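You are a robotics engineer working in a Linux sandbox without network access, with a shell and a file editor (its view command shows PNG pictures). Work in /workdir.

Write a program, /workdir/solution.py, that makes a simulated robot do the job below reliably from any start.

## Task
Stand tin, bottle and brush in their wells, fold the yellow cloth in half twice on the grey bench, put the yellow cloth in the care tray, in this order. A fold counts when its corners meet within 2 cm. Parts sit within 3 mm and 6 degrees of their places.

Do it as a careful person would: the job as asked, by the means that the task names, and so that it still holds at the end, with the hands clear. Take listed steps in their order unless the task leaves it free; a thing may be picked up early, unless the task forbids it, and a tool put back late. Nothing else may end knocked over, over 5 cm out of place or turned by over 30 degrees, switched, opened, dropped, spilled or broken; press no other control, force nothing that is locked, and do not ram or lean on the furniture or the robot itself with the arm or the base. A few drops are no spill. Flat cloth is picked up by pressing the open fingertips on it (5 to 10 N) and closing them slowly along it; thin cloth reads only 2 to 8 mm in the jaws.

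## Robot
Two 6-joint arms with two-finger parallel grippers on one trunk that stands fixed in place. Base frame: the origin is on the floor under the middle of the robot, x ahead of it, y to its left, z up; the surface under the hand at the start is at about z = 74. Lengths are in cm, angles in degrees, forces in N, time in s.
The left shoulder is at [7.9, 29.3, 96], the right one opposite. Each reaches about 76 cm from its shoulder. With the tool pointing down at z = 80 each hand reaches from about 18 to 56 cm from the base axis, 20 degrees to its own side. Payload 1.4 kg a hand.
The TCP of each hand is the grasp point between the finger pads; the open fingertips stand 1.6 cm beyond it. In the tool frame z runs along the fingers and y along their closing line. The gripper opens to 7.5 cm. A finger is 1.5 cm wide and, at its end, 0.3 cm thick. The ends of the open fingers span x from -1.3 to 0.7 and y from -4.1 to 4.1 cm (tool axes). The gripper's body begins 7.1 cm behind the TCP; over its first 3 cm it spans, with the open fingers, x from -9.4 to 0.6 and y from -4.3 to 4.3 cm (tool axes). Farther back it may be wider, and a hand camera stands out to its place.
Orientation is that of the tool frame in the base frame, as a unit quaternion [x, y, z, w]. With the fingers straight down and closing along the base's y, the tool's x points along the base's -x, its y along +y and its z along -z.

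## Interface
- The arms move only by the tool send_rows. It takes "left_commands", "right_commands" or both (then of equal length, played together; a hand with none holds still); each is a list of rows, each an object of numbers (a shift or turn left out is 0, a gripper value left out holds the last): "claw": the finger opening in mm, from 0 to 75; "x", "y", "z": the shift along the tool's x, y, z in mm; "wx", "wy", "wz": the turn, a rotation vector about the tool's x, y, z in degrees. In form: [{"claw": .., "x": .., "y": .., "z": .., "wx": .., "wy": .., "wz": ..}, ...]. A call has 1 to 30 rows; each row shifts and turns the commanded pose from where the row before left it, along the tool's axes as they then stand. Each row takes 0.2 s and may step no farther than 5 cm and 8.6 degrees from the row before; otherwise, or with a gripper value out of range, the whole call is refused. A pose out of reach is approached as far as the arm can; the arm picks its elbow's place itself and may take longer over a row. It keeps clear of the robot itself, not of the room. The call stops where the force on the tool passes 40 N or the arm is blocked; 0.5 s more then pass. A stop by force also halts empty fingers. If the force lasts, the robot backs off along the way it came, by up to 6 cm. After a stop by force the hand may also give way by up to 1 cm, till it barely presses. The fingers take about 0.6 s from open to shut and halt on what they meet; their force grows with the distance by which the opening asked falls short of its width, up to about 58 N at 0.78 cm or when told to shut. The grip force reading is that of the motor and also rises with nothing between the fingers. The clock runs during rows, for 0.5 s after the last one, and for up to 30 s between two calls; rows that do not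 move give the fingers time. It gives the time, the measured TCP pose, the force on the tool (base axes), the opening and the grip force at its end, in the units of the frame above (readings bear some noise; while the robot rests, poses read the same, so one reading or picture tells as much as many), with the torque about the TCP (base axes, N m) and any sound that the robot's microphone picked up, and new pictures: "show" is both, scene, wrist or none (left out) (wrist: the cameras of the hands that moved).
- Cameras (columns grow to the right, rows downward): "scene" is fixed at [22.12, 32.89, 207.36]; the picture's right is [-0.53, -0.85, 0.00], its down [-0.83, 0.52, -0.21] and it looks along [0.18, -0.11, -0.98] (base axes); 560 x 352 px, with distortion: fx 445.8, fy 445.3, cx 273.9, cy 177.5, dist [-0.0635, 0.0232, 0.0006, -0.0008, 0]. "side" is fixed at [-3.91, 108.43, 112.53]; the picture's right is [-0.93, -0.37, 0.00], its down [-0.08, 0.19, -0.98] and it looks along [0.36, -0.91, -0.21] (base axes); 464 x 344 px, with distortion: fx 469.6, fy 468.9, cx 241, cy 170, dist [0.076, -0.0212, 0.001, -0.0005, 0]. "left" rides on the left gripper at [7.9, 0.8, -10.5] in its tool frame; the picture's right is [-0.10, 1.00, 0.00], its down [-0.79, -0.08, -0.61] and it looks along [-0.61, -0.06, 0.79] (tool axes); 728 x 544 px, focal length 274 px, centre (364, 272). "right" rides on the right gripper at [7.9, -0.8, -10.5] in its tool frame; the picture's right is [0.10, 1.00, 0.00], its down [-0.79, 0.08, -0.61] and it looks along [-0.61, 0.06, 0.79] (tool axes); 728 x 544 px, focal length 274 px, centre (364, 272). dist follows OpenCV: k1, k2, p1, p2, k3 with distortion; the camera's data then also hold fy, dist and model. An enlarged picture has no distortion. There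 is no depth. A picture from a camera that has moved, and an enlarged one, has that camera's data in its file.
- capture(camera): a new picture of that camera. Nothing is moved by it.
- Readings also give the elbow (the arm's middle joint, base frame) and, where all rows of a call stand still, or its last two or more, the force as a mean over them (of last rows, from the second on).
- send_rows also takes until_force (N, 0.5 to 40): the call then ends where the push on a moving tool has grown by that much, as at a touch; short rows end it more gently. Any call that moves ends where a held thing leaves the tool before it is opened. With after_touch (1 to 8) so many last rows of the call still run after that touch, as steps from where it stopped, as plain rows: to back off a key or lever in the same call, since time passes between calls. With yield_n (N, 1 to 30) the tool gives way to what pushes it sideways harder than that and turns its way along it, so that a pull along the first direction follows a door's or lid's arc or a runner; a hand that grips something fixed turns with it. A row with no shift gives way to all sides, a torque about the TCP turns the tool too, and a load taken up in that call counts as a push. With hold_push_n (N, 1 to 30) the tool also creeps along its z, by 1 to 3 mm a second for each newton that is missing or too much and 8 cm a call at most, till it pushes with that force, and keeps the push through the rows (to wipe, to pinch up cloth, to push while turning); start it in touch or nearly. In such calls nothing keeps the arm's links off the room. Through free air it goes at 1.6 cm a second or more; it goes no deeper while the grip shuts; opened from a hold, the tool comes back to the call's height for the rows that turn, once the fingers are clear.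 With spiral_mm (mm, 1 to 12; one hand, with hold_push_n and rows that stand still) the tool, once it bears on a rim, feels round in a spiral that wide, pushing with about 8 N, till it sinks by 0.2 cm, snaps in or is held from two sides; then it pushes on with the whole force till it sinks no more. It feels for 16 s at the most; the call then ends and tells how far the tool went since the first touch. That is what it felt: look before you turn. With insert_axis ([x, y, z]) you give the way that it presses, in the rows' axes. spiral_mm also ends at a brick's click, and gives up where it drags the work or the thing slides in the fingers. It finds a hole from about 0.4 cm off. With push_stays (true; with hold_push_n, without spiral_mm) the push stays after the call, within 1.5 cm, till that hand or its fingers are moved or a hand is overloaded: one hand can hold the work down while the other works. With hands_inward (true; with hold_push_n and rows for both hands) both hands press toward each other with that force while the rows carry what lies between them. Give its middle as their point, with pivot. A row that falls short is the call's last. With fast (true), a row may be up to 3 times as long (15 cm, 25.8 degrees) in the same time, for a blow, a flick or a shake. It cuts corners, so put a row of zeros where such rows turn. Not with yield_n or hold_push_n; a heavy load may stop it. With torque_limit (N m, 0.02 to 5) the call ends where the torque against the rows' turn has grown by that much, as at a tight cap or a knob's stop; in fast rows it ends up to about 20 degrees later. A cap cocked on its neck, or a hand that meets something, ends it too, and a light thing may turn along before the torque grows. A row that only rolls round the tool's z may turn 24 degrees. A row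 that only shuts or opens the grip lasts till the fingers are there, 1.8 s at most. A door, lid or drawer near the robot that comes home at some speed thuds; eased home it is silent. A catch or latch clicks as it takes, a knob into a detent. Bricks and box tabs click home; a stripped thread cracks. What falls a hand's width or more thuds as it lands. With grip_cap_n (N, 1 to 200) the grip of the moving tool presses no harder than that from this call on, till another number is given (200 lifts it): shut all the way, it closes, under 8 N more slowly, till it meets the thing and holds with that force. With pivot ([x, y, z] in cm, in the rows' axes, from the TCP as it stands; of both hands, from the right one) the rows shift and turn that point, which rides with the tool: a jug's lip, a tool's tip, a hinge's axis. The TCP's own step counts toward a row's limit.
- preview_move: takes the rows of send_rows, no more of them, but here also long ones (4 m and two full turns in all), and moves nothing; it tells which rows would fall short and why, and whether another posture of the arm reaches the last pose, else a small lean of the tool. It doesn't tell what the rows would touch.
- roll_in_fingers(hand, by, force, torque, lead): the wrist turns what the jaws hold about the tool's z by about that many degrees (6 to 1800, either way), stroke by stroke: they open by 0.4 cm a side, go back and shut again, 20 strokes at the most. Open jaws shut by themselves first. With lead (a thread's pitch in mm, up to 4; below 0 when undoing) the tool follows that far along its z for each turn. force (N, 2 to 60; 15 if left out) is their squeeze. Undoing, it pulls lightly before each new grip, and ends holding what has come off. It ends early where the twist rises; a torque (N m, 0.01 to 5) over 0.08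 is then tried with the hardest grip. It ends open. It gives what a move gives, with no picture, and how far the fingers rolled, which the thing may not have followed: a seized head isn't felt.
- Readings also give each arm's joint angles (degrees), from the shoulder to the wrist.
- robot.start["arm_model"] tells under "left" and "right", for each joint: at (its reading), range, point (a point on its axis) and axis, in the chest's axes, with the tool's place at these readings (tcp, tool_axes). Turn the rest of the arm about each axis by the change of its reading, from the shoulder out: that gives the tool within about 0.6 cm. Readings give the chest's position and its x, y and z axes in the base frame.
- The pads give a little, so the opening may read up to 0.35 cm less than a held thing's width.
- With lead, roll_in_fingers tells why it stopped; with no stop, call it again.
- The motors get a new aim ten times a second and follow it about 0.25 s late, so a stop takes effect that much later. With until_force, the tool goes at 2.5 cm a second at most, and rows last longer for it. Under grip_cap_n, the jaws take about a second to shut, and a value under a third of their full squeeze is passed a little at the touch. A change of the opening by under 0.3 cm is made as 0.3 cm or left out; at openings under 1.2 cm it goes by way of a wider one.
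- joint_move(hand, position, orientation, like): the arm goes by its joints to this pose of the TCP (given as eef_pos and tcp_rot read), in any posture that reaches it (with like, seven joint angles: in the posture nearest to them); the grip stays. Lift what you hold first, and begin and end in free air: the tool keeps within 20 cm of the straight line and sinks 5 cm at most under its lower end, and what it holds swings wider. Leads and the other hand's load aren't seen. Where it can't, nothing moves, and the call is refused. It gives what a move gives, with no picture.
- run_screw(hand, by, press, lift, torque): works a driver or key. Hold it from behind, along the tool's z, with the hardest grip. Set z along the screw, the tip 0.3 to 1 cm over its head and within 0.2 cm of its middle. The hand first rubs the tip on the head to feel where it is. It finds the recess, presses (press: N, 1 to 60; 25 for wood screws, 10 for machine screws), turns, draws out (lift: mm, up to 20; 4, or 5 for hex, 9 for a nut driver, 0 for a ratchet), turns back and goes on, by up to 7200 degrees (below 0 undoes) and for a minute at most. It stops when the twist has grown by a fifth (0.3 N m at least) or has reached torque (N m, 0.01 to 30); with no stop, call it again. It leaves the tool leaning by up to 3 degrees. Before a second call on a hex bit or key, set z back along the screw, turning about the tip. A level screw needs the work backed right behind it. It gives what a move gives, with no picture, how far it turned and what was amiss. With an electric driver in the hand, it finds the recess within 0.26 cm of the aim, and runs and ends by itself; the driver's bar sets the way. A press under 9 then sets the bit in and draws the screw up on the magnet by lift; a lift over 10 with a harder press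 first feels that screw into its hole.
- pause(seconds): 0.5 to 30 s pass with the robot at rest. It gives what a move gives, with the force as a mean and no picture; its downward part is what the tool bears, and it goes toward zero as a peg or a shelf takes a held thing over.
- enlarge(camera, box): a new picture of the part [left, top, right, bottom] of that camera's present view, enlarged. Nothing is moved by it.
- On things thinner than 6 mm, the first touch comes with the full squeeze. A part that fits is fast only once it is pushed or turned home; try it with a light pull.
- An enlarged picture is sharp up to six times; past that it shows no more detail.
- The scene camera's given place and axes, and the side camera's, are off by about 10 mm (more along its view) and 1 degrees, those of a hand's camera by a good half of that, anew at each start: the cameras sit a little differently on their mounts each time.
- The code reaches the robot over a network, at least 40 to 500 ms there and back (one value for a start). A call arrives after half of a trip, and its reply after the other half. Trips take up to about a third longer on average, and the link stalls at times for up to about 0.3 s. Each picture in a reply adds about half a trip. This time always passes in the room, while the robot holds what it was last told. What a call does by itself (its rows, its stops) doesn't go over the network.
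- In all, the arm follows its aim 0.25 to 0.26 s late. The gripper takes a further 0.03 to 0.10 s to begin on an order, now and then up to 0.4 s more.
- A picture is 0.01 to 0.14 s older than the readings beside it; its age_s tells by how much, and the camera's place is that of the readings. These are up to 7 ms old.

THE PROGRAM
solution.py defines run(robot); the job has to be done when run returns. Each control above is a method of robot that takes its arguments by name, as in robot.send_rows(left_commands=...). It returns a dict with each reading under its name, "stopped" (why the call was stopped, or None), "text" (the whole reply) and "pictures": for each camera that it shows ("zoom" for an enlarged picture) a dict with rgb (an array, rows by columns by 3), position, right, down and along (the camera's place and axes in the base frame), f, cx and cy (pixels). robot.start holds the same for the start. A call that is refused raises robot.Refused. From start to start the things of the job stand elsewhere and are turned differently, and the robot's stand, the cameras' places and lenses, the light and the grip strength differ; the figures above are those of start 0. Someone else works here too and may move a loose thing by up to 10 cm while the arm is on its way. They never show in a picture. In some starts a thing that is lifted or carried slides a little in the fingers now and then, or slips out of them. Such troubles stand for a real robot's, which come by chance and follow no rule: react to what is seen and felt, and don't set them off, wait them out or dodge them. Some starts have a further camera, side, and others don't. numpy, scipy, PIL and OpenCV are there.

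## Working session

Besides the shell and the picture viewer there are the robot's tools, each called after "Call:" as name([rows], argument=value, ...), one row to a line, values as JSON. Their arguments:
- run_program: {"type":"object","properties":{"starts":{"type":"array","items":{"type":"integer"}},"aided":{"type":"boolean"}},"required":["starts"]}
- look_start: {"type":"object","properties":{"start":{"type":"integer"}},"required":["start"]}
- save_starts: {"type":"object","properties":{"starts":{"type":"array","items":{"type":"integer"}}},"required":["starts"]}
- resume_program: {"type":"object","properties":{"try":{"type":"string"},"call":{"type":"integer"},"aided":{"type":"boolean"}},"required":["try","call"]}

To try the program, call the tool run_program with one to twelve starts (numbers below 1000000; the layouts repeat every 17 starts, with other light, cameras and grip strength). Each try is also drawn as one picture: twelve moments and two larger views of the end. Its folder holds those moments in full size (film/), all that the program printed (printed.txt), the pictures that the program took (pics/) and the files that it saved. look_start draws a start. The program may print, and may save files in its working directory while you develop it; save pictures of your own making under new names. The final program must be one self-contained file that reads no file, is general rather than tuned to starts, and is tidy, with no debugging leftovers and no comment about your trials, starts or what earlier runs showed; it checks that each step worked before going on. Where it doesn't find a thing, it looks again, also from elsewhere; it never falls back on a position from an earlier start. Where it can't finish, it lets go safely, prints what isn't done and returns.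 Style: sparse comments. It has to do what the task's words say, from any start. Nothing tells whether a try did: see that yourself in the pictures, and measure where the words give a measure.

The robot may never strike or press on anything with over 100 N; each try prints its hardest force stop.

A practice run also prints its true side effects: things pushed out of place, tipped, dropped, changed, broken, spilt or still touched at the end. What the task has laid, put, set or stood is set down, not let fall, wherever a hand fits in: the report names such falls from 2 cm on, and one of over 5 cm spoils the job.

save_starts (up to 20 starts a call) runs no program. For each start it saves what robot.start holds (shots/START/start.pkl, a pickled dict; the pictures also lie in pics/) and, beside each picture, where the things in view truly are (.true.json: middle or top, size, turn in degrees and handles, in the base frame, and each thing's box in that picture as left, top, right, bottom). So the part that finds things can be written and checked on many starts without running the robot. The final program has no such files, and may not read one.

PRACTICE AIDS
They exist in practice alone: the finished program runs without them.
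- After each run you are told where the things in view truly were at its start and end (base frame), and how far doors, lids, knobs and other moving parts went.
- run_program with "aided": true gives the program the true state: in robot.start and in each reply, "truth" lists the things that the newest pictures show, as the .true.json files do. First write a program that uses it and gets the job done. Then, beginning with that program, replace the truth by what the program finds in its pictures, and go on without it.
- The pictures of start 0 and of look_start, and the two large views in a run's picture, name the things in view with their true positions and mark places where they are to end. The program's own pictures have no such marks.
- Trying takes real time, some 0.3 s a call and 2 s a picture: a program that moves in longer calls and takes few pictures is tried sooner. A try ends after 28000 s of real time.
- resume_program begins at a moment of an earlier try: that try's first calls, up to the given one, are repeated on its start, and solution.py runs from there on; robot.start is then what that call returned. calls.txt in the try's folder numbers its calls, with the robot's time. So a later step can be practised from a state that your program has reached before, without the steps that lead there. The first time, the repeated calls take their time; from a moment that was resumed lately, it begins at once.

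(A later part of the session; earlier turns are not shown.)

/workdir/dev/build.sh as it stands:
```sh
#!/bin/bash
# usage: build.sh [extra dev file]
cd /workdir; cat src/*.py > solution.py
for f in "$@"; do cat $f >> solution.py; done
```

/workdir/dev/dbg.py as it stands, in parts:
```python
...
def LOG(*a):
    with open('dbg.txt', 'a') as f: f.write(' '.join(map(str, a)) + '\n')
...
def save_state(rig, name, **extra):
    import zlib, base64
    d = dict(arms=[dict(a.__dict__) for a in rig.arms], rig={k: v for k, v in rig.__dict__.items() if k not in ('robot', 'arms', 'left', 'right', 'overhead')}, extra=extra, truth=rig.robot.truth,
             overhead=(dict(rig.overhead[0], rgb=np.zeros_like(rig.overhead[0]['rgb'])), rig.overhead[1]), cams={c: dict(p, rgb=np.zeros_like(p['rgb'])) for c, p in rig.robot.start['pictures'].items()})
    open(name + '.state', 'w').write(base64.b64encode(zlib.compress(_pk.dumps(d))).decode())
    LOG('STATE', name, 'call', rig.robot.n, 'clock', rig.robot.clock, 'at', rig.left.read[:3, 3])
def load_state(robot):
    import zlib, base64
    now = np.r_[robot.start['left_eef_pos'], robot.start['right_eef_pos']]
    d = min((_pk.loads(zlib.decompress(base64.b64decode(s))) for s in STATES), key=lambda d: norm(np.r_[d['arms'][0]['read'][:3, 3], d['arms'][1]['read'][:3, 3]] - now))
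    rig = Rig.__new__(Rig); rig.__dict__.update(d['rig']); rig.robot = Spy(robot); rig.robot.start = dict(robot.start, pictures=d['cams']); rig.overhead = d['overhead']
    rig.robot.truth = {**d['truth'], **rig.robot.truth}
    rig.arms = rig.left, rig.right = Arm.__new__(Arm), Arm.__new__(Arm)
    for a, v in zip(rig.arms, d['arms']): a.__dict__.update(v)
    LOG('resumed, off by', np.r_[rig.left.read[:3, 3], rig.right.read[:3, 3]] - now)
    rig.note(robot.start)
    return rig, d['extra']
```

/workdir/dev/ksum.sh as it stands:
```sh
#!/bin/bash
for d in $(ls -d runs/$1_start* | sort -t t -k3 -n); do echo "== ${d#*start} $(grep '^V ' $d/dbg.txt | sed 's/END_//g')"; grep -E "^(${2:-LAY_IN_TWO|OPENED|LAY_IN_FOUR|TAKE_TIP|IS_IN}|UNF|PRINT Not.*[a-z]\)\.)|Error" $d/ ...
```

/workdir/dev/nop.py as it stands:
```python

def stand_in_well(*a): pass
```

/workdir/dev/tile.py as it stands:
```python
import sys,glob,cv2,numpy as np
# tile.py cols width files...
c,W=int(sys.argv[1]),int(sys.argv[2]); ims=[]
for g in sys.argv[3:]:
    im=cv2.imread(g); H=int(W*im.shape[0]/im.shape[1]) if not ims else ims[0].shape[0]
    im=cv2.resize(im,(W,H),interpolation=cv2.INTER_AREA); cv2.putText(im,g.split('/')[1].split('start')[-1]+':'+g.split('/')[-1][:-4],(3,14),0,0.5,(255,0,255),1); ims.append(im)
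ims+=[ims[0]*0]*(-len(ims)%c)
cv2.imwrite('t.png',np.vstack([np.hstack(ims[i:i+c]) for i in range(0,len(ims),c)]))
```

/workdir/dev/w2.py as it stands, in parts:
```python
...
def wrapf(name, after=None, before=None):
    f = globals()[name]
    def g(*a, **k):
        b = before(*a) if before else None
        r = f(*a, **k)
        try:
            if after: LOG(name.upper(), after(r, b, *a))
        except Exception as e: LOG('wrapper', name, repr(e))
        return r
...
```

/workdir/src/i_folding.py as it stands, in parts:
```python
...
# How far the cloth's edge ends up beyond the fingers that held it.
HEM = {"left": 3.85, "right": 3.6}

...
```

```bash
cd /workdir && sed -i "s/if k not in ('robot', 'arms', 'left', 'right', 'overhead')/if k not in ('robot', 'arms', 'left', 'right', 'overhead', 'parts')/" dev/dbg.py && sed -i "s/    rig.note(robot.start)$/    rig.parts = make_parts(); rig.note(robot.start)/" dev/dbg.py; for s in 102 103 110 112 105 108; do echo == $s; grep -E "^(CLOTH_CORNER|TAKE_CORNERS|LAY_IN_TWO)" runs/074_start$s/dbg.txt | cut -c1-110; done; ls runs/074_start102/pics/*.png | tail -12 | xargs -n1 basename | tr '\n' ' '
```

```text
== 102
CLOTH_CORNER [(0, [0.1, 0.2], [0.1])]
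CLOTH_CORNER [(1, [-0.0, 0.6], [0.1])]
TAKE_CORNERS (True, 0.22, 0.28)
CLOTH_CORNER [(3, [-1.3, 0.1], [0.1])]
CLOTH_CORNER [(2, [-0.1, 0.5], [0.1])]
CLOTH_CORNER [(3, [-1.3, -0.1], [0.1])]
CLOTH_CORNER [(2, [-0.1, 0.7], [0.1])]
LAY_IN_TWO (True, ('L', [-2.0, 0.0, 0.1], 'R', [1.4, 0.4, 0.4]))
== 103
CLOTH_CORNER [(0, [0.1, 0.0], [0.1])]
CLOTH_CORNER [(1, [0.2, -0.1], [0.1])]
TAKE_CORNERS (True, 0.26, 0.26)
CLOTH_CORNER [(3, [0.1, -0.3], [0.1])]
CLOTH_CORNER [(2, [-0.0, 0.2], [0.1])]
CLOTH_CORNER [(3, [0.1, -0.2], [0.1])]
CLOTH_CORNER [(2, [-0.0, 0.2], [0.1])]
LAY_IN_TWO (True, ('L', [-0.4, -0.4, 0.3], 'R', [0.7, 0.5, 0.2]))
== 110
CLOTH_CORNER [(0, [0.4, 0.1], [0.1])]
CLOTH_CORNER [(1, [-0.0, 0.1], [0.1])]
TAKE_CORNERS (True, 0.27, 0.27)
CLOTH_CORNER [(3, [0.5, -0.3], [0.1])]
CLOTH_CORNER [(2, [0.0, 0.4], [0.1])]
CLOTH_CORNER [(3, [0.5, -0.2], [0.1])]
CLOTH_CORNER [(2, [0.0, 0.4], [0.1])]
LAY_IN_TWO (True, ('L', [-0.6, -0.3, 0.0], 'R', [0.5, 0.5, 0.2]))
== 112
CLOTH_CORNER [(0, [0.2, -0.0], [0.1])]
CLOTH_CORNER [(1, [0.2, 0.2], [0.1])]
TAKE_CORNERS (True, 0.24, 0.24)
CLOTH_CORNER [(3, [0.0, 0.0], [0.1])]
CLOTH_CORNER [(2, [0.2, 0.5], [0.1])]
CLOTH_CORNER [(3, [0.2, 0.2], [0.1])]
CLOTH_CORNER [(2, [0.2, 0.3], [0.1])]
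LAY_IN_TWO (True, ('L', [-0.9, 0.1, 0.0], 'R', [-0.0, 0.8, 0.7]))
== 105
CLOTH_CORNER [(0, [0.1, -0.0], [0.1])]
CLOTH_CORNER [(1, [0.4, 0.5], [0.1])]
TAKE_CORNERS (True, 0.25, 0.29)
CLOTH_CORNER [(3, [0.0, -0.4], [0.1])]
CLOTH_CORNER [(2, [0.4, 0.6], [0.1])]
CLOTH_CORNER [(3, [0.2, 0.0], [0.1])]
CLOTH_CORNER [(2, [0.4, 0.7], [0.1])]
LAY_IN_TWO (True, ('L', [0.7, 0.0, 0.2], 'R', [1.0, 0.6, 0.4]))
== 108
CLOTH_CORNER [(0, [0.2, 0.1], [0.1])]
CLOTH_CORNER [(1, [0.1, 0.2], [0.1])]
TAKE_CORNERS (True, 0.26, 0.26)
CLOTH_CORNER [(3, [0.3, 0.0], [0.1])]
CLOTH_CORNER [(2, [-0.0, 0.3], [0.1])]
CLOTH_CORNER [(3, [0.2, -0.1], [0.1])]
CLOTH_CORNER [(2, [-0.0, 0.3], [0.1])]
LAY_IN_TWO (True, ('L', [0.3, -0.2, 0.2], 'R', [1.1, 0.4, 0.4]))
058_left.png 060_left.png 064_zoom.png 092_zoom.png 100_left.png 101_right.png 122_left.png 123_right.png 125_left.png 126_right.png 134_zoom.png 141_left.png 
```

```bash
cd /workdir && P=runs/074_start102/pics; python3 dev/tile.py 3 600 $P/{122_left,123_right,125_left,126_right,134_zoom,141_left}.png
```

```text
(no output)
```

View /workdir/t.png

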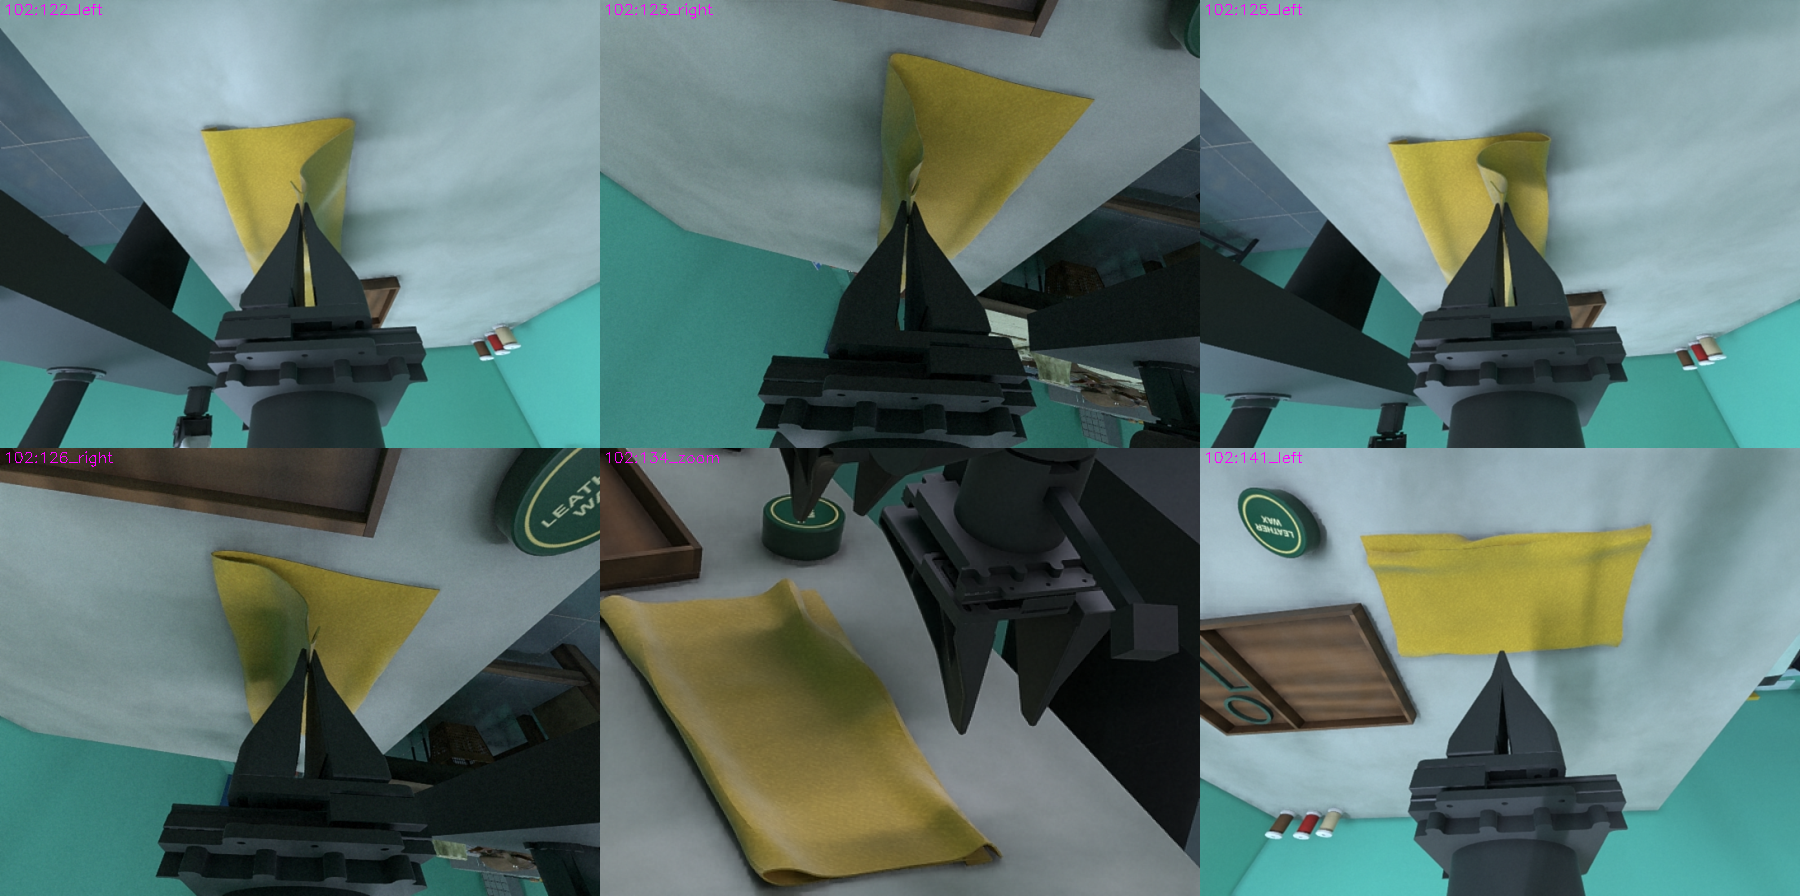

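```bash
cd /workdir && sed -i 's/HEM = {"left": 3.85, "right": 3.6}/HEM = {"left": 3.75, "right": 3.25}/' src/i_folding.py && python3 - <<'EOF'
s=open('/workdir/dev/w2.py').read()
s=s.replace("    def g(*a, **k):\n        b = before(*a) if before else None\n","    def g(*a, **k):\n        try: b = before(*a) if before else None\n        except Exception as e: b = None; LOG('wrapper', name, repr(e))\n")
open('/workdir/dev/w2.py','w').write(s)
EOF
dev/build.sh dev/dbg.py dev/w2.py dev/nop.py && python3 -c "import solution" && grep -n "parts')" solution.py | cut -c1-200
```

```text
2108:    d = dict(arms=[dict(a.__dict__) for a in rig.arms], rig={k: v for k, v in rig.__dict__.items() if k not in ('robot', 'arms', 'left', 'right', 'overhead', 'parts')}, extra=extra, truth=rig.rob
```

Call:
run_program(starts=[102,103,104,105,106,107,108,109,110,111,112,113], aided=true)

```text
start 102: the program ran to its end; ended at 449 s after 253 calls; force stops 0; side effects: none; picture: runs/075_start102/film.png
truly, at the start (base frame, cm): green wax tin middle [28.4, 0.7, 75.2], turned -108.0 degrees; wooden polishing brush middle [29.3, -17.4, 75.4], turned 47.0 degrees; leather cream bottle middle [30.2, -25.4, 77.4], turned -87.0 degrees; yellow cloth middle [41.6, 27.6, 74.1], its own corners [[28.5, 45.5, 74.1], [23.9, 15.6, 74.1], [53.9, 10.4, 74.1], [58.4, 40.3, 74.1]], 100% lying open; grey bench top [63.8, 0.3, 74.0], turned -90.0 degrees; care tray top [47.5, -7.0, 74.6], turned -90.0 degrees; wooden care tray middle [47.5, -14.2, 75.2], turned -90.0 degrees
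truly, at the end (base frame, cm): green wax tin middle [28.4, 0.7, 75.2], turned -108.0 degrees; wooden polishing brush middle [29.3, -17.4, 75.4], turned 47.0 degrees; leather cream bottle middle [30.2, -25.4, 77.4], turned -87.0 degrees; yellow cloth middle [46.5, 0.3, 75.6], its own corners [[48.8, 16.1, 74.1], [57.3, -6.7, 74.7], [57.3, -6.0, 74.9], [46.9, 15.9, 74.1]], 40% lying open; grey bench top [63.8, 0.3, 74.0], turned -90.0 degrees; care tray top [47.5, -7.0, 74.6], turned -90.0 degrees; glue brush middle [4.2, 80.6, 76.3], turned -170.0 degrees; wooden care tray middle [47.5, -14.2, 75.2], turned -90.0 degrees

start 103: the program ran to its end; ended at 311 s after 235 calls; force stops 0; side effects: none; picture: runs/075_start103/film.png
truly, at the start (base frame, cm): green wax tin middle [38.7, -9.0, 75.2], turned -86.0 degrees; wooden polishing brush middle [40.3, -30.0, 75.4], turned 2.0 degrees; leather cream bottle middle [38.3, -39.3, 77.4], turned -66.0 degrees; yellow cloth middle [53.2, 15.3, 74.1], its own corners [[37.3, 30.7, 74.1], [37.8, 0.5, 74.1], [68.2, 0.4, 74.1], [67.6, 30.7, 74.1]], 100% lying open; grey bench top [73.7, -9.7, 74.0], turned -90.0 degrees; care tray top [57.5, -17.0, 74.6], turned -90.0 degrees
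truly, at the end (base frame, cm): green wax tin middle [38.7, -9.0, 75.2], turned -86.0 degrees; wooden polishing brush middle [40.3, -30.0, 75.4], turned 2.0 degrees; leather cream bottle middle [38.3, -39.3, 77.4], turned -66.0 degrees; yellow cloth middle [57.1, -17.1, 75.2], its own corners [[64.0, -9.4, 74.8], [65.1, -10.3, 75.1], [63.6, -9.5, 75.5], [63.2, -10.4, 74.7]], 26% lying open; grey bench top [73.7, -9.7, 74.0], turned -90.0 degrees; care tray top [57.5, -17.0, 74.6], turned -90.0 degrees; glue brush middle [14.2, 70.6, 76.3], turned -170.0 degrees; crusted glue pot middle [-8.1, 79.6, 81.3], turned 180.0 degrees; glue-caked board middle [-8.3, 79.6, 77.0], turned -179.0 degrees; wooden care tray middle [57.5, -24.2, 75.2], turned -90.0 degrees

start 104: the program ran to its end; ended at 546 s after 292 calls; force stops 0; side effects: none; picture: runs/075_start104/film.png
truly, at the start (base frame, cm): green wax tin middle [35.9, -5.9, 75.2], turned -87.0 degrees; wooden polishing brush middle [34.9, -18.1, 75.4], turned 150.0 degrees; leather cream bottle middle [33.8, -34.1, 77.4], turned -108.0 degrees; yellow cloth middle [53.1, 21.5, 74.1], its own corners [[38.0, 37.8, 74.1], [36.9, 7.5, 74.1], [67.3, 5.8, 74.1], [68.4, 36.1, 74.1]], 100% lying open; grey bench top [68.7, -4.7, 74.0], turned -90.0 degrees; care tray top [52.5, -12.0, 74.6], turned -90.0 degrees; wooden care tray middle [52.5, -19.2, 75.2], turned -90.0 degrees
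truly, at the end (base frame, cm): green wax tin middle [35.9, -5.9, 75.2], turned -87.0 degrees; wooden polishing brush middle [34.9, -18.1, 75.4], turned 150.0 degrees; leather cream bottle middle [33.8, -34.1, 77.4], turned -108.0 degrees; yellow cloth middle [52.3, -12.8, 75.1], its own corners [[60.2, -6.0, 74.8], [59.9, -6.3, 75.4], [59.6, -6.4, 75.6], [59.4, -5.9, 74.7]], 27% lying open; grey bench top [68.7, -4.7, 74.0], turned -90.0 degrees; care tray top [52.5, -12.0, 74.6], turned -90.0 degrees; glue brush middle [9.2, 75.6, 76.3], turned -170.0 degrees; white charger middle [22.7, 86.8, 86.6], turned -90.0 degrees; wooden care tray middle [52.5, -19.2, 75.2], turned -90.0 degrees

start 105: the program ran to its end; ended at 430 s after 256 calls; force stops 0; side effects: none; picture: runs/075_start105/film.png
truly, at the start (base frame, cm): green wax tin middle [37.1, -15.5, 75.2], turned -101.0 degrees; wooden polishing brush middle [39.1, -28.6, 75.4], turned -126.0 degrees; leather cream bottle middle [42.6, -36.1, 77.4], turned -73.0 degrees; yellow cloth middle [54.0, 18.8, 74.1], its own corners [[37.0, 33.1, 74.1], [39.7, 2.9, 74.1], [70.0, 5.0, 74.1], [67.3, 35.2, 74.1]], 100% lying open; grey bench top [73.7, -9.7, 74.0], turned -90.0 degrees; care tray top [57.5, -17.0, 74.6], turned -90.0 degrees
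truly, at the end (base frame, cm): green wax tin middle [37.1, -15.5, 75.2], turned -101.0 degrees; wooden polishing brush middle [39.1, -28.6, 75.4], turned -126.0 degrees; leather cream bottle middle [42.6, -36.1, 77.4], turned -73.0 degrees; yellow cloth middle [57.6, -18.0, 75.2], its own corners [[63.6, -9.4, 74.7], [65.0, -11.0, 75.0], [65.0, -10.9, 75.2], [62.7, -10.1, 74.7]], 26% lying open; grey bench top [73.7, -9.7, 74.0], turned -90.0 degrees; care tray top [57.5, -17.0, 74.6], turned -90.0 degrees; glue brush middle [14.2, 70.6, 76.3], turned -170.0 degrees; white charger middle [27.7, 81.8, 86.6], turned -90.0 degrees; glue-caked board middle [-8.3, 79.6, 77.0], turned -179.0 degrees; wooden care tray middle [57.5, -24.2, 75.2], turned -90.0 degrees

start 106: the program ran to its end; ended at 398 s after 256 calls; force stops 0; side effects: none; picture: runs/075_start106/film.png
truly, at the start (base frame, cm): green wax tin middle [39.8, -11.7, 75.2], turned -80.0 degrees; wooden polishing brush middle [40.3, -25.4, 75.4], turned -136.0 degrees; leather cream bottle middle [42.4, -36.7, 77.4], turned -73.0 degrees; yellow cloth middle [53.2, 19.4, 74.1], its own corners [[37.5, 35.1, 74.1], [37.6, 4.8, 74.1], [67.9, 4.3, 74.1], [67.9, 34.5, 74.1]], 100% lying open; grey bench top [73.7, -9.7, 74.0], turned -90.0 degrees; care tray top [57.5, -17.0, 74.6], turned -90.0 degrees
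truly, at the end (base frame, cm): green wax tin middle [39.8, -11.7, 75.2], turned -80.0 degrees; wooden polishing brush middle [40.3, -25.4, 75.4], turned -136.0 degrees; leather cream bottle middle [42.4, -36.7, 77.4], turned -73.0 degrees; yellow cloth middle [52.5, -15.4, 75.6], its own corners [[42.0, -3.9, 74.1], [67.3, -14.5, 74.7], [67.3, -14.6, 74.8], [41.4, -4.8, 74.2]], 41% lying open; grey bench top [73.7, -9.7, 74.0], turned -90.0 degrees; care tray top [57.5, -17.0, 74.6], turned -90.0 degrees; wooden care tray middle [57.5, -24.2, 75.2], turned -90.0 degrees

start 107: the program ran to its end; ended at 412 s after 256 calls; force stops 0; side effects: none; picture: runs/075_start107/film.png
truly, at the start (base frame, cm): green wax tin middle [39.3, -16.3, 75.2], turned -105.0 degrees; wooden polishing brush middle [40.0, -29.9, 75.4], turned 47.0 degrees; leather cream bottle middle [40.9, -39.4, 77.4], turned -84.0 degrees; yellow cloth middle [54.2, 11.4, 74.1], its own corners [[38.5, 27.0, 74.1], [38.6, -3.2, 74.1], [69.0, -3.7, 74.1], [68.9, 26.6, 74.1]], 100% lying open; grey bench top [73.7, -9.7, 74.0], turned -90.0 degrees; care tray top [57.5, -17.0, 74.6], turned -90.0 degrees
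truly, at the end (base frame, cm): green wax tin middle [39.3, -16.3, 75.2], turned -105.0 degrees; wooden polishing brush middle [40.0, -29.9, 75.4], turned 47.0 degrees; leather cream bottle middle [40.9, -39.4, 77.4], turned -84.0 degrees; yellow cloth middle [51.6, -14.7, 75.6], its own corners [[37.0, -9.0, 76.3], [65.0, -10.7, 75.0], [64.3, -10.3, 75.2], [35.8, -10.8, 75.7]], 35% lying open; grey bench top [73.7, -9.7, 74.0], turned -90.0 degrees; care tray top [57.5, -17.0, 74.6], turned -90.0 degrees; wooden care tray middle [57.5, -24.2, 75.2], turned -90.0 degrees

start 108: the program ran to its end; ended at 383 s after 254 calls; force stops 0; side effects: none; picture: runs/075_start108/film.png
truly, at the start (base frame, cm): green wax tin middle [35.3, -5.2, 75.2], turned -113.0 degrees; wooden polishing brush middle [34.1, -18.5, 75.4], turned -114.0 degrees; leather cream bottle middle [36.0, -28.0, 77.4], turned -86.0 degrees; yellow cloth middle [53.0, 25.0, 74.1], its own corners [[33.6, 35.8, 74.1], [42.0, 6.7, 74.1], [71.3, 14.5, 74.1], [63.0, 43.6, 74.1]], 100% lying open; grey bench top [68.8, 0.3, 74.0], turned -90.0 degrees; care tray top [52.5, -7.0, 74.6], turned -90.0 degrees; wooden care tray middle [52.5, -14.2, 75.2], turned -90.0 degrees
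truly, at the end (base frame, cm): green wax tin middle [35.3, -5.2, 75.2], turned -113.0 degrees; wooden polishing brush middle [34.1, -18.5, 75.4], turned -114.0 degrees; leather cream bottle middle [36.0, -28.0, 77.4], turned -86.0 degrees; yellow cloth middle [52.2, -8.4, 75.2], its own corners [[58.0, 0.0, 74.8], [58.6, -1.0, 75.3], [58.3, -0.5, 75.6], [57.6, -0.3, 74.7]], 26% lying open; grey bench top [68.8, 0.3, 74.0], turned -90.0 degrees; care tray top [52.5, -7.0, 74.6], turned -90.0 degrees; glue brush middle [9.2, 80.6, 76.3], turned -170.0 degrees; white charger middle [22.7, 91.8, 86.6], turned -90.0 degrees; wooden care tray middle [52.5, -14.2, 75.2], turned -90.0 degrees
truly, parts that move: brown mailer front wall turns from 90 (shut) to 0 (open) degrees: 0 at the start, 0 to 0 on the way, 0 at the end; brown mailer right front ear turns from 90 (shut) to 0 (open) degrees: -0 at the start, -0 to -0 on the way, -0 at the end; brown mailer left front ear turns from 90 (shut) to 0 (open) degrees: -0 at the start, -0 to -0 on the way, -0 at the end

start 109: the program ran to its end; ended at 353 s after 263 calls; force stops 0; side effects: none; picture: runs/075_start109/film.png
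truly, at the start (base frame, cm): green wax tin middle [39.6, -16.5, 75.2], turned -90.0 degrees; wooden polishing brush middle [39.1, -28.1, 75.4], turned 129.0 degrees; leather cream bottle middle [39.2, -36.9, 77.4], turned -101.0 degrees; yellow cloth middle [55.9, 14.1, 74.1], its own corners [[36.8, 25.4, 74.1], [44.4, -3.9, 74.1], [74.0, 3.2, 74.1], [66.4, 32.5, 74.1]], 100% lying open; grey bench top [73.7, -9.7, 74.0], turned -90.0 degrees; care tray top [57.5, -17.0, 74.6], turned -90.0 degrees; wooden care tray middle [57.5, -24.2, 75.2], turned -90.0 degrees
truly, at the end (base frame, cm): green wax tin middle [39.6, -16.5, 75.2], turned -90.0 degrees; wooden polishing brush middle [39.1, -28.1, 75.4], turned 129.0 degrees; leather cream bottle middle [39.2, -36.9, 77.4], turned -101.0 degrees; yellow cloth middle [56.4, -16.7, 75.1], its own corners [[63.4, -10.6, 74.7], [65.4, -11.7, 74.9], [64.8, -10.5, 75.0], [62.4, -8.3, 74.7]], 29% lying open; grey bench top [73.7, -9.7, 74.0], turned -90.0 degrees; care tray top [57.5, -17.3, 74.6], turned -90.0 degrees; glue brush middle [14.2, 70.6, 76.3], turned -170.0 degrees; white charger middle [27.7, 81.8, 86.6], turned -90.0 degrees; crusted glue pot middle [-8.1, 79.6, 81.3], turned 180.0 degrees; glue-caked board middle [-8.3, 79.6, 77.0], turned -179.0 degrees; wooden care tray middle [57.6, -24.5, 75.2], turned -90.0 degrees

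start 110: the program ran to its end; ended at 304 s after 234 calls; force stops 0; side effects: none; picture: runs/075_start110/film.png
truly, at the start (base frame, cm): green wax tin middle [38.9, -13.2, 75.2], turned -73.0 degrees; wooden polishing brush middle [37.7, -28.7, 75.4], turned -7.0 degrees; leather cream bottle middle [41.9, -38.1, 77.4], turned -104.0 degrees; yellow cloth middle [50.4, 15.3, 74.1], its own corners [[33.3, 29.5, 74.1], [36.2, -0.6, 74.1], [66.5, 1.6, 74.1], [63.7, 31.7, 74.1]], 100% lying open; grey bench top [73.7, -9.7, 74.0], turned -90.0 degrees; care tray top [57.5, -17.0, 74.6], turned -90.0 degrees; wooden care tray middle [57.5, -24.2, 75.2], turned -90.0 degrees
truly, at the end (base frame, cm): green wax tin middle [38.9, -13.2, 75.2], turned -73.0 degrees; wooden polishing brush middle [37.7, -28.7, 75.4], turned -7.0 degrees; leather cream bottle middle [41.9, -38.1, 77.4], turned -104.0 degrees; yellow cloth middle [57.0, -17.6, 75.1], its own corners [[62.2, -8.7, 74.7], [62.6, -8.9, 75.2], [61.8, -8.8, 75.4], [62.4, -10.2, 74.7]], 27% lying open; grey bench top [73.7, -9.7, 74.0], turned -90.0 degrees; care tray top [57.5, -17.0, 74.6], turned -90.0 degrees; glue brush middle [14.2, 70.6, 76.3], turned -170.0 degrees; white charger middle [27.7, 81.8, 86.6], turned -90.0 degrees; crusted glue pot middle [-8.1, 79.6, 81.3], turned 180.0 degrees; glue-caked board middle [-8.3, 79.6, 77.0], turned -179.0 degrees; wooden care tray middle [57.5, -24.2, 75.2], turned -90.0 degrees

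start 111: the program ran to its end; ended at 356 s after 246 calls; force stops 0; side effects: none; picture: runs/075_start111/film.png
truly, at the start (base frame, cm): green wax tin middle [27.8, -16.7, 75.2], turned -108.0 degrees; wooden polishing brush middle [30.3, -30.4, 75.4], turned 147.0 degrees; leather cream bottle middle [28.3, -40.7, 77.4], turned -88.0 degrees; yellow cloth middle [46.8, 11.5, 74.1], its own corners [[34.3, 29.8, 74.1], [28.7, 0.1, 74.1], [58.5, -6.1, 74.1], [64.0, 23.6, 74.1]], 100% lying open; grey bench top [63.7, -14.7, 74.0], turned -90.0 degrees; care tray top [47.5, -22.0, 74.6], turned -90.0 degrees; wooden care tray middle [47.5, -29.2, 75.2], turned -90.0 degrees
truly, at the end (base frame, cm): green wax tin middle [27.8, -16.7, 75.2], turned -108.0 degrees; wooden polishing brush middle [30.3, -30.4, 75.4], turned 147.0 degrees; leather cream bottle middle [28.3, -40.7, 77.4], turned -88.0 degrees; yellow cloth middle [47.8, -22.9, 75.2], its own corners [[56.2, -16.3, 74.7], [56.9, -18.3, 75.3], [56.4, -18.4, 75.5], [55.1, -16.8, 74.7]], 27% lying open; grey bench top [63.7, -14.7, 74.0], turned -90.0 degrees; care tray top [47.5, -22.0, 74.6], turned -90.0 degrees; white charger middle [17.7, 76.8, 86.6], turned -90.0 degrees; glue brush middle [4.2, 65.6, 76.3], turned -170.0 degrees; wooden care tray middle [47.5, -29.2, 75.2], turned -90.0 degrees; crusted glue pot middle [-18.1, 74.6, 81.3], turned 180.0 degrees; thread spool middle [15.4, 93.3, 79.6], turned 180.0 degrees; glue-caked board middle [-18.3, 74.6, 77.0], turned -179.0 degrees

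start 112: the program ran to its end; ended at 329 s after 247 calls; force stops 0; side effects: none; picture: runs/075_start112/film.png
truly, at the start (base frame, cm): green wax tin middle [32.2, -11.1, 75.2], turned -94.0 degrees; wooden polishing brush middle [33.9, -24.1, 75.4], turned 65.0 degrees; leather cream bottle middle [33.9, -32.2, 77.4], turned -118.0 degrees; yellow cloth middle [47.7, 21.5, 74.1], its own corners [[38.1, 41.4, 74.1], [28.2, 12.8, 74.1], [56.7, 2.4, 74.1], [66.6, 31.0, 74.1]], 100% lying open; grey bench top [68.7, -4.7, 74.0], turned -90.0 degrees; care tray top [52.5, -12.0, 74.6], turned -90.0 degrees; wooden care tray middle [52.5, -19.2, 75.2], turned -90.0 degrees
truly, at the end (base frame, cm): green wax tin middle [32.2, -11.1, 75.2], turned -94.0 degrees; wooden polishing brush middle [33.9, -24.1, 75.4], turned 65.0 degrees; leather cream bottle middle [33.9, -32.2, 77.4], turned -118.0 degrees; yellow cloth middle [51.8, -13.1, 75.2], its own corners [[58.3, -5.2, 74.8], [59.3, -5.6, 75.7], [58.8, -6.3, 75.7], [57.8, -6.4, 74.7]], 26% lying open; grey bench top [68.7, -4.7, 74.0], turned -90.0 degrees; care tray top [52.5, -12.0, 74.6], turned -90.0 degrees; white charger middle [22.7, 86.8, 86.6], turned -90.0 degrees; wooden care tray middle [52.5, -19.2, 75.2], turned -90.0 degrees

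start 113: the program ran to its end; ended at 471 s after 262 calls; force stops 0; side effects: none; picture: runs/075_start113/film.png
truly, at the start (base frame, cm): green wax tin middle [40.8, -14.8, 75.2], turned -110.0 degrees; wooden polishing brush middle [39.9, -28.7, 75.4], turned -38.0 degrees; leather cream bottle middle [39.5, -38.2, 77.4], turned -64.0 degrees; yellow cloth middle [56.2, 13.7, 74.1], its own corners [[39.7, 28.5, 74.1], [41.4, -1.7, 74.1], [71.8, -0.5, 74.1], [70.0, 29.7, 74.1]], 100% lying open; grey bench top [73.7, -9.7, 74.0], turned -90.0 degrees; care tray top [57.5, -17.0, 74.6], turned -90.0 degrees; wooden care tray middle [57.5, -24.2, 75.2], turned -90.0 degrees
truly, at the end (base frame, cm): green wax tin middle [39.4, -9.7, 75.2], turned -116.0 degrees; wooden polishing brush middle [39.9, -28.7, 75.4], turned -38.0 degrees; leather cream bottle middle [39.5, -38.2, 77.4], turned -64.0 degrees; yellow cloth middle [54.2, -11.6, 75.4], its own corners [[45.3, 2.3, 74.8], [66.9, -12.3, 75.6], [67.3, -13.0, 75.1], [45.2, 0.9, 74.6]], 44% lying open; grey bench top [73.7, -9.7, 74.0], turned -90.0 degrees; care tray top [57.5, -17.0, 74.6], turned -90.0 degrees; glue brush middle [14.2, 70.6, 76.3], turned -170.0 degrees; wooden care tray middle [57.5, -24.2, 75.2], turned -90.0 degrees
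```

```bash
cd /workdir; dev/ksum.sh 075 "LAY_IN_TWO|TAKE_END|FOLD_OVER|FOLD_AGAIN|TAKE_TIP|IS_IN|wrapper"
```

```text
== 102 
TWO L -0.6 -0.2 0.0 R 0.8 0.5 0.4
END 0.4 pinch 3.5 -7.8 -0.3 4.1 -7.5 -0.2
FOLD_OVER LT 0.1 0.8 0.1 RT 0.4 1.0 0.8 RB -0.3 0.7 1.2 max 1.4 dir 11
FOLD_AGAIN LT 0.1 0.8 0.1 RT 0.5 1.1 0.6 RB -0.1 0.8 0.8 max 1.4 dir 13
TIP 0.22 LT 0.2 0.7 0.1 RT 4.4 -2.4 0.1 RB 4.0 -1.2 0.2 max 5.3 dir 14
TRAY None False LT 1.6 -1.1 0.0 RT -6.6 -24.0 0.6 RB -6.1 -23.5 0.8 max 24.9 dir 40 at -1.0 7.3
PRINT Not done put the cloth in the tray the cloth does not lie within the tray.
== 103 
TWO L -3.7 -0.4 0.0 R 0.6 0.3 0.2
END 0.38 pinch 3.2 -7.2 -0.2 3.4 -7.7 -0.0
FOLD_OVER LT -0.1 3.9 0.0 RT 0.9 3.6 1.1 RB -0.7 4.1 1.3 max 4.3 dir 13
FOLD_AGAIN LT -0.2 4.0 0.0 RT 0.8 3.8 0.5 RB -0.9 4.2 0.7 max 4.3 dir 15
TIP 0.42 LT -0.4 4.1 0.0 RT 0.5 3.8 0.5 RB -1.2 4.3 0.4 max 4.4 dir -9
TRAY None LT 0.8 1.0 0.1 RT 1.9 0.0 0.4 RB 0.4 0.9 0.8 max 1.9 dir 3 at -0.4 -0.1
== 104 
TWO L 0.5 0.2 0.1 R 0.4 0.8 0.3
END 0.55 pinch 2.9 -8.0 -0.0 3.8 -7.5 -0.0
FOLD_OVER LT 0.5 -0.2 0.1 RT 0.2 -0.4 1.2 RB -0.0 -0.9 1.2 max 1.5 dir 13
FOLD_AGAIN LT 0.4 -0.2 0.1 RT 0.2 -0.5 1.0 RB -0.2 -0.9 1.0 max 1.3 dir 16
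TIP False 3.8 LT 0.4 -0.1 0.1 RT 0.2 -0.4 0.9 RB -0.2 -0.7 1.0 max 1.2 dir 5
TIP 0.42 LT 0.4 0.1 0.3 RT -0.0 0.1 1.0 RB -0.6 0.1 0.9 max 1.2 dir -5
TRAY None LT 0.8 -0.1 0.1 RT 0.5 -0.4 0.7 RB 0.2 -0.5 0.9 max 1.1 dir -3 at -0.2 -0.8
== 105 
TWO L 1.2 0.4 0.1 R -0.3 1.4 0.0
END 0.5 pinch 2.6 -8.1 0.2 3.9 -7.5 0.2
FOLD_OVER LT 0.7 -0.3 0.1 RT 1.3 -2.2 0.4 RB 1.0 -1.8 1.2 max 2.6 dir 22
FOLD_AGAIN LT 0.8 -0.3 0.1 RT 1.3 -1.9 0.5 RB 1.0 -1.7 0.8 max 2.3 dir 26
TIP 0.29 LT 0.7 0.3 0.1 RT 1.4 -1.3 0.8 RB 0.9 -0.9 0.8 max 2.1 dir -4
TRAY None False LT 1.0 0.5 0.0 RT 2.1 -1.3 0.3 RB 2.1 -1.2 0.5 max 2.5 dir 11 at 0.1 -1.0
PRINT Not done put the cloth in the tray the cloth does not lie within the tray.
== 106 
TWO L 0.5 0.5 0.1 R 0.7 0.8 0.4
END 0.34 pinch 3.2 -8.2 0.2 4.1 -7.7 0.2
FOLD_OVER LT 0.5 -0.1 0.1 RT 2.4 -5.6 0.6 RB 1.3 -6.5 0.3 max 6.6 dir 28
FOLD_AGAIN LT 0.5 -0.2 0.1 RT 2.4 -5.6 0.6 RB 1.6 -6.3 0.4 max 6.5 dir 29
TIP 0.24 LT 0.5 -0.2 0.1 RT 2.1 -6.6 0.3 RB 1.4 -7.0 0.3 max 7.2 dir 25
TRAY None False LT 0.9 -0.6 -0.1 RT -9.4 -26.0 0.5 RB -9.5 -26.0 0.6 max 27.7 dir 90 at -5.0 1.6
PRINT Not done put the cloth in the tray the cloth does not lie within the tray.
== 107 
TWO L 0.4 0.3 0.2 R 0.2 0.9 0.2
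END 0.38 pinch 2.6 -8.4 -0.0 3.5 -7.8 -0.0
FOLD_OVER LT 0.4 0.0 0.2 RT 1.9 -2.7 0.9 RB 1.1 -3.0 0.9 max 3.4 dir 26
FOLD_AGAIN LT 0.4 0.1 0.2 RT 2.0 -2.6 0.8 RB 1.0 -2.9 0.8 max 3.3 dir 26
TIP 0.27 LT 0.4 0.1 0.1 RT 2.4 -3.2 0.3 RB 1.5 -2.7 0.5 max 4.0 dir 16
TRAY None False LT 1.0 -1.9 0.6 RT -13.4 -26.0 -0.7 RB -12.7 -25.5 -0.5 max 29.2 dir 117 at -5.9 2.3
PRINT Not done put the cloth in the tray the cloth does not lie within the tray.
== 108 
TWO L -0.0 -0.1 0.2 R 0.6 0.7 0.3
END 0.4 pinch 3.1 -7.8 -0.1 3.8 -7.5 -0.1
FOLD_OVER LT 0.3 0.1 0.1 RT 0.7 -0.4 1.0 RB 0.1 -0.6 1.3 max 1.4 dir 17
FOLD_AGAIN LT 0.2 0.2 0.2 RT 0.6 -0.3 0.7 RB 0.0 -0.4 0.9 max 1.0 dir 21
TIP 0.4 LT 0.2 0.3 0.2 RT 0.5 -0.3 0.6 RB -0.2 -0.2 0.8 max 0.9 dir -1
TRAY None LT 0.4 0.2 0.1 RT 0.9 -0.9 0.6 RB 0.6 -0.3 0.9 max 1.4 dir 11 at -0.3 -1.4
== 109 
TWO L -2.2 -0.4 0.1 R 0.7 0.3 0.2
END 0.36 pinch 4.2 -6.6 -0.1 4.6 -7.1 0.1
FOLD_OVER LT -0.3 -0.3 0.2 RT 1.1 -0.2 1.5 RB -0.2 0.6 1.2 max 1.9 dir 21
FOLD_AGAIN LT -0.3 -0.3 0.2 RT 1.2 -0.2 1.1 RB -0.3 0.6 0.9 max 1.8 dir 25
TIP 0.29 LT -0.3 -0.3 0.2 RT 1.5 -0.9 0.8 RB 0.2 0.2 0.5 max 2.0 dir 3
TRAY None LT 0.9 -2.4 0.0 RT 2.8 -3.6 0.2 RB 2.3 -2.3 0.3 max 4.5 dir 5 at -1.1 0.6
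== 110 
TWO L -3.6 -0.5 0.0 R 0.4 0.1 0.2
END 0.53 pinch 4.2 -6.9 -0.2 4.2 -7.4 -0.0
FOLD_OVER LT -0.4 1.1 0.0 RT -0.1 0.9 1.1 RB -1.0 1.1 1.3 max 2.0 dir 15
FOLD_AGAIN LT -0.3 1.2 0.1 RT -0.0 0.9 0.8 RB -1.1 1.2 0.9 max 1.8 dir 18
TIP 0.47 LT -0.4 1.3 0.1 RT -0.1 1.2 0.6 RB -1.2 1.5 0.8 max 2.1 dir -2
TRAY None LT 0.1 1.5 0.0 RT 0.5 1.2 0.5 RB -0.3 1.5 0.7 max 1.7 dir 12 at -0.5 -0.6
== 111 
TWO L -0.0 0.3 0.2 R -0.3 1.0 0.2
END 0.55 pinch 2.8 -7.8 -0.1 3.7 -7.3 -0.1
FOLD_OVER LT 0.3 0.2 0.1 RT 1.2 -1.4 0.8 RB 0.8 -1.8 1.0 max 2.3 dir 17
FOLD_AGAIN LT 0.3 0.3 0.1 RT 1.2 -1.3 0.8 RB 0.8 -1.7 0.9 max 2.2 dir 21
TIP 0.44 LT 0.3 0.5 0.1 RT 1.3 -1.1 1.1 RB 0.8 -1.3 1.1 max 2.1 dir -0
TRAY None LT 1.0 0.6 0.0 RT 1.9 -1.3 0.6 RB 1.5 -1.5 0.8 max 2.4 dir -5 at 0.3 -0.9
== 112 
TWO L -1.3 -0.0 0.0 R -0.0 0.9 0.3
END 0.31 pinch 3.0 -7.1 0.0 3.7 -6.1 0.0
FOLD_OVER LT 0.2 1.4 0.0 RT 1.1 0.9 1.3 RB 1.3 -0.2 1.3 max 2.3 dir 23
FOLD_AGAIN LT 0.3 1.5 0.0 RT 1.2 1.2 1.1 RB 1.3 -0.1 1.1 max 2.2 dir 27
TIP 0.31 LT 0.2 1.5 0.0 RT 1.1 1.2 1.1 RB 0.6 0.2 0.8 max 2.0 dir 1
TRAY None LT 0.6 1.2 0.1 RT 1.6 0.7 1.0 RB 1.0 0.0 1.0 max 2.0 dir 6 at -0.7 -1.1
== 113 
TWO L 0.6 0.5 0.2 R 0.1 1.1 0.4
END 0.52 pinch 3.1 -7.8 0.3 4.3 -7.4 0.3
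FOLD_OVER LT 0.6 -0.0 0.0 RT 0.9 -1.5 1.0 RB 0.5 -1.8 1.9 max 2.7 dir 22
FOLD_AGAIN LT 0.6 -0.1 0.0 RT 0.9 -1.5 0.8 RB 0.7 -1.8 1.2 max 2.3 dir 26
TIP 0.29 LT 0.7 -0.1 0.1 RT 1.6 -2.9 0.9 RB 1.7 -3.9 0.7 max 4.3 dir 19
TRAY None False LT 1.4 0.2 0.2 RT -8.9 -23.8 1.0 RB -9.5 -24.3 0.5 max 26.8 dir 80 at -3.3 5.4
PRINT Not done put the cloth in the tray the cloth does not lie within the tray.
```

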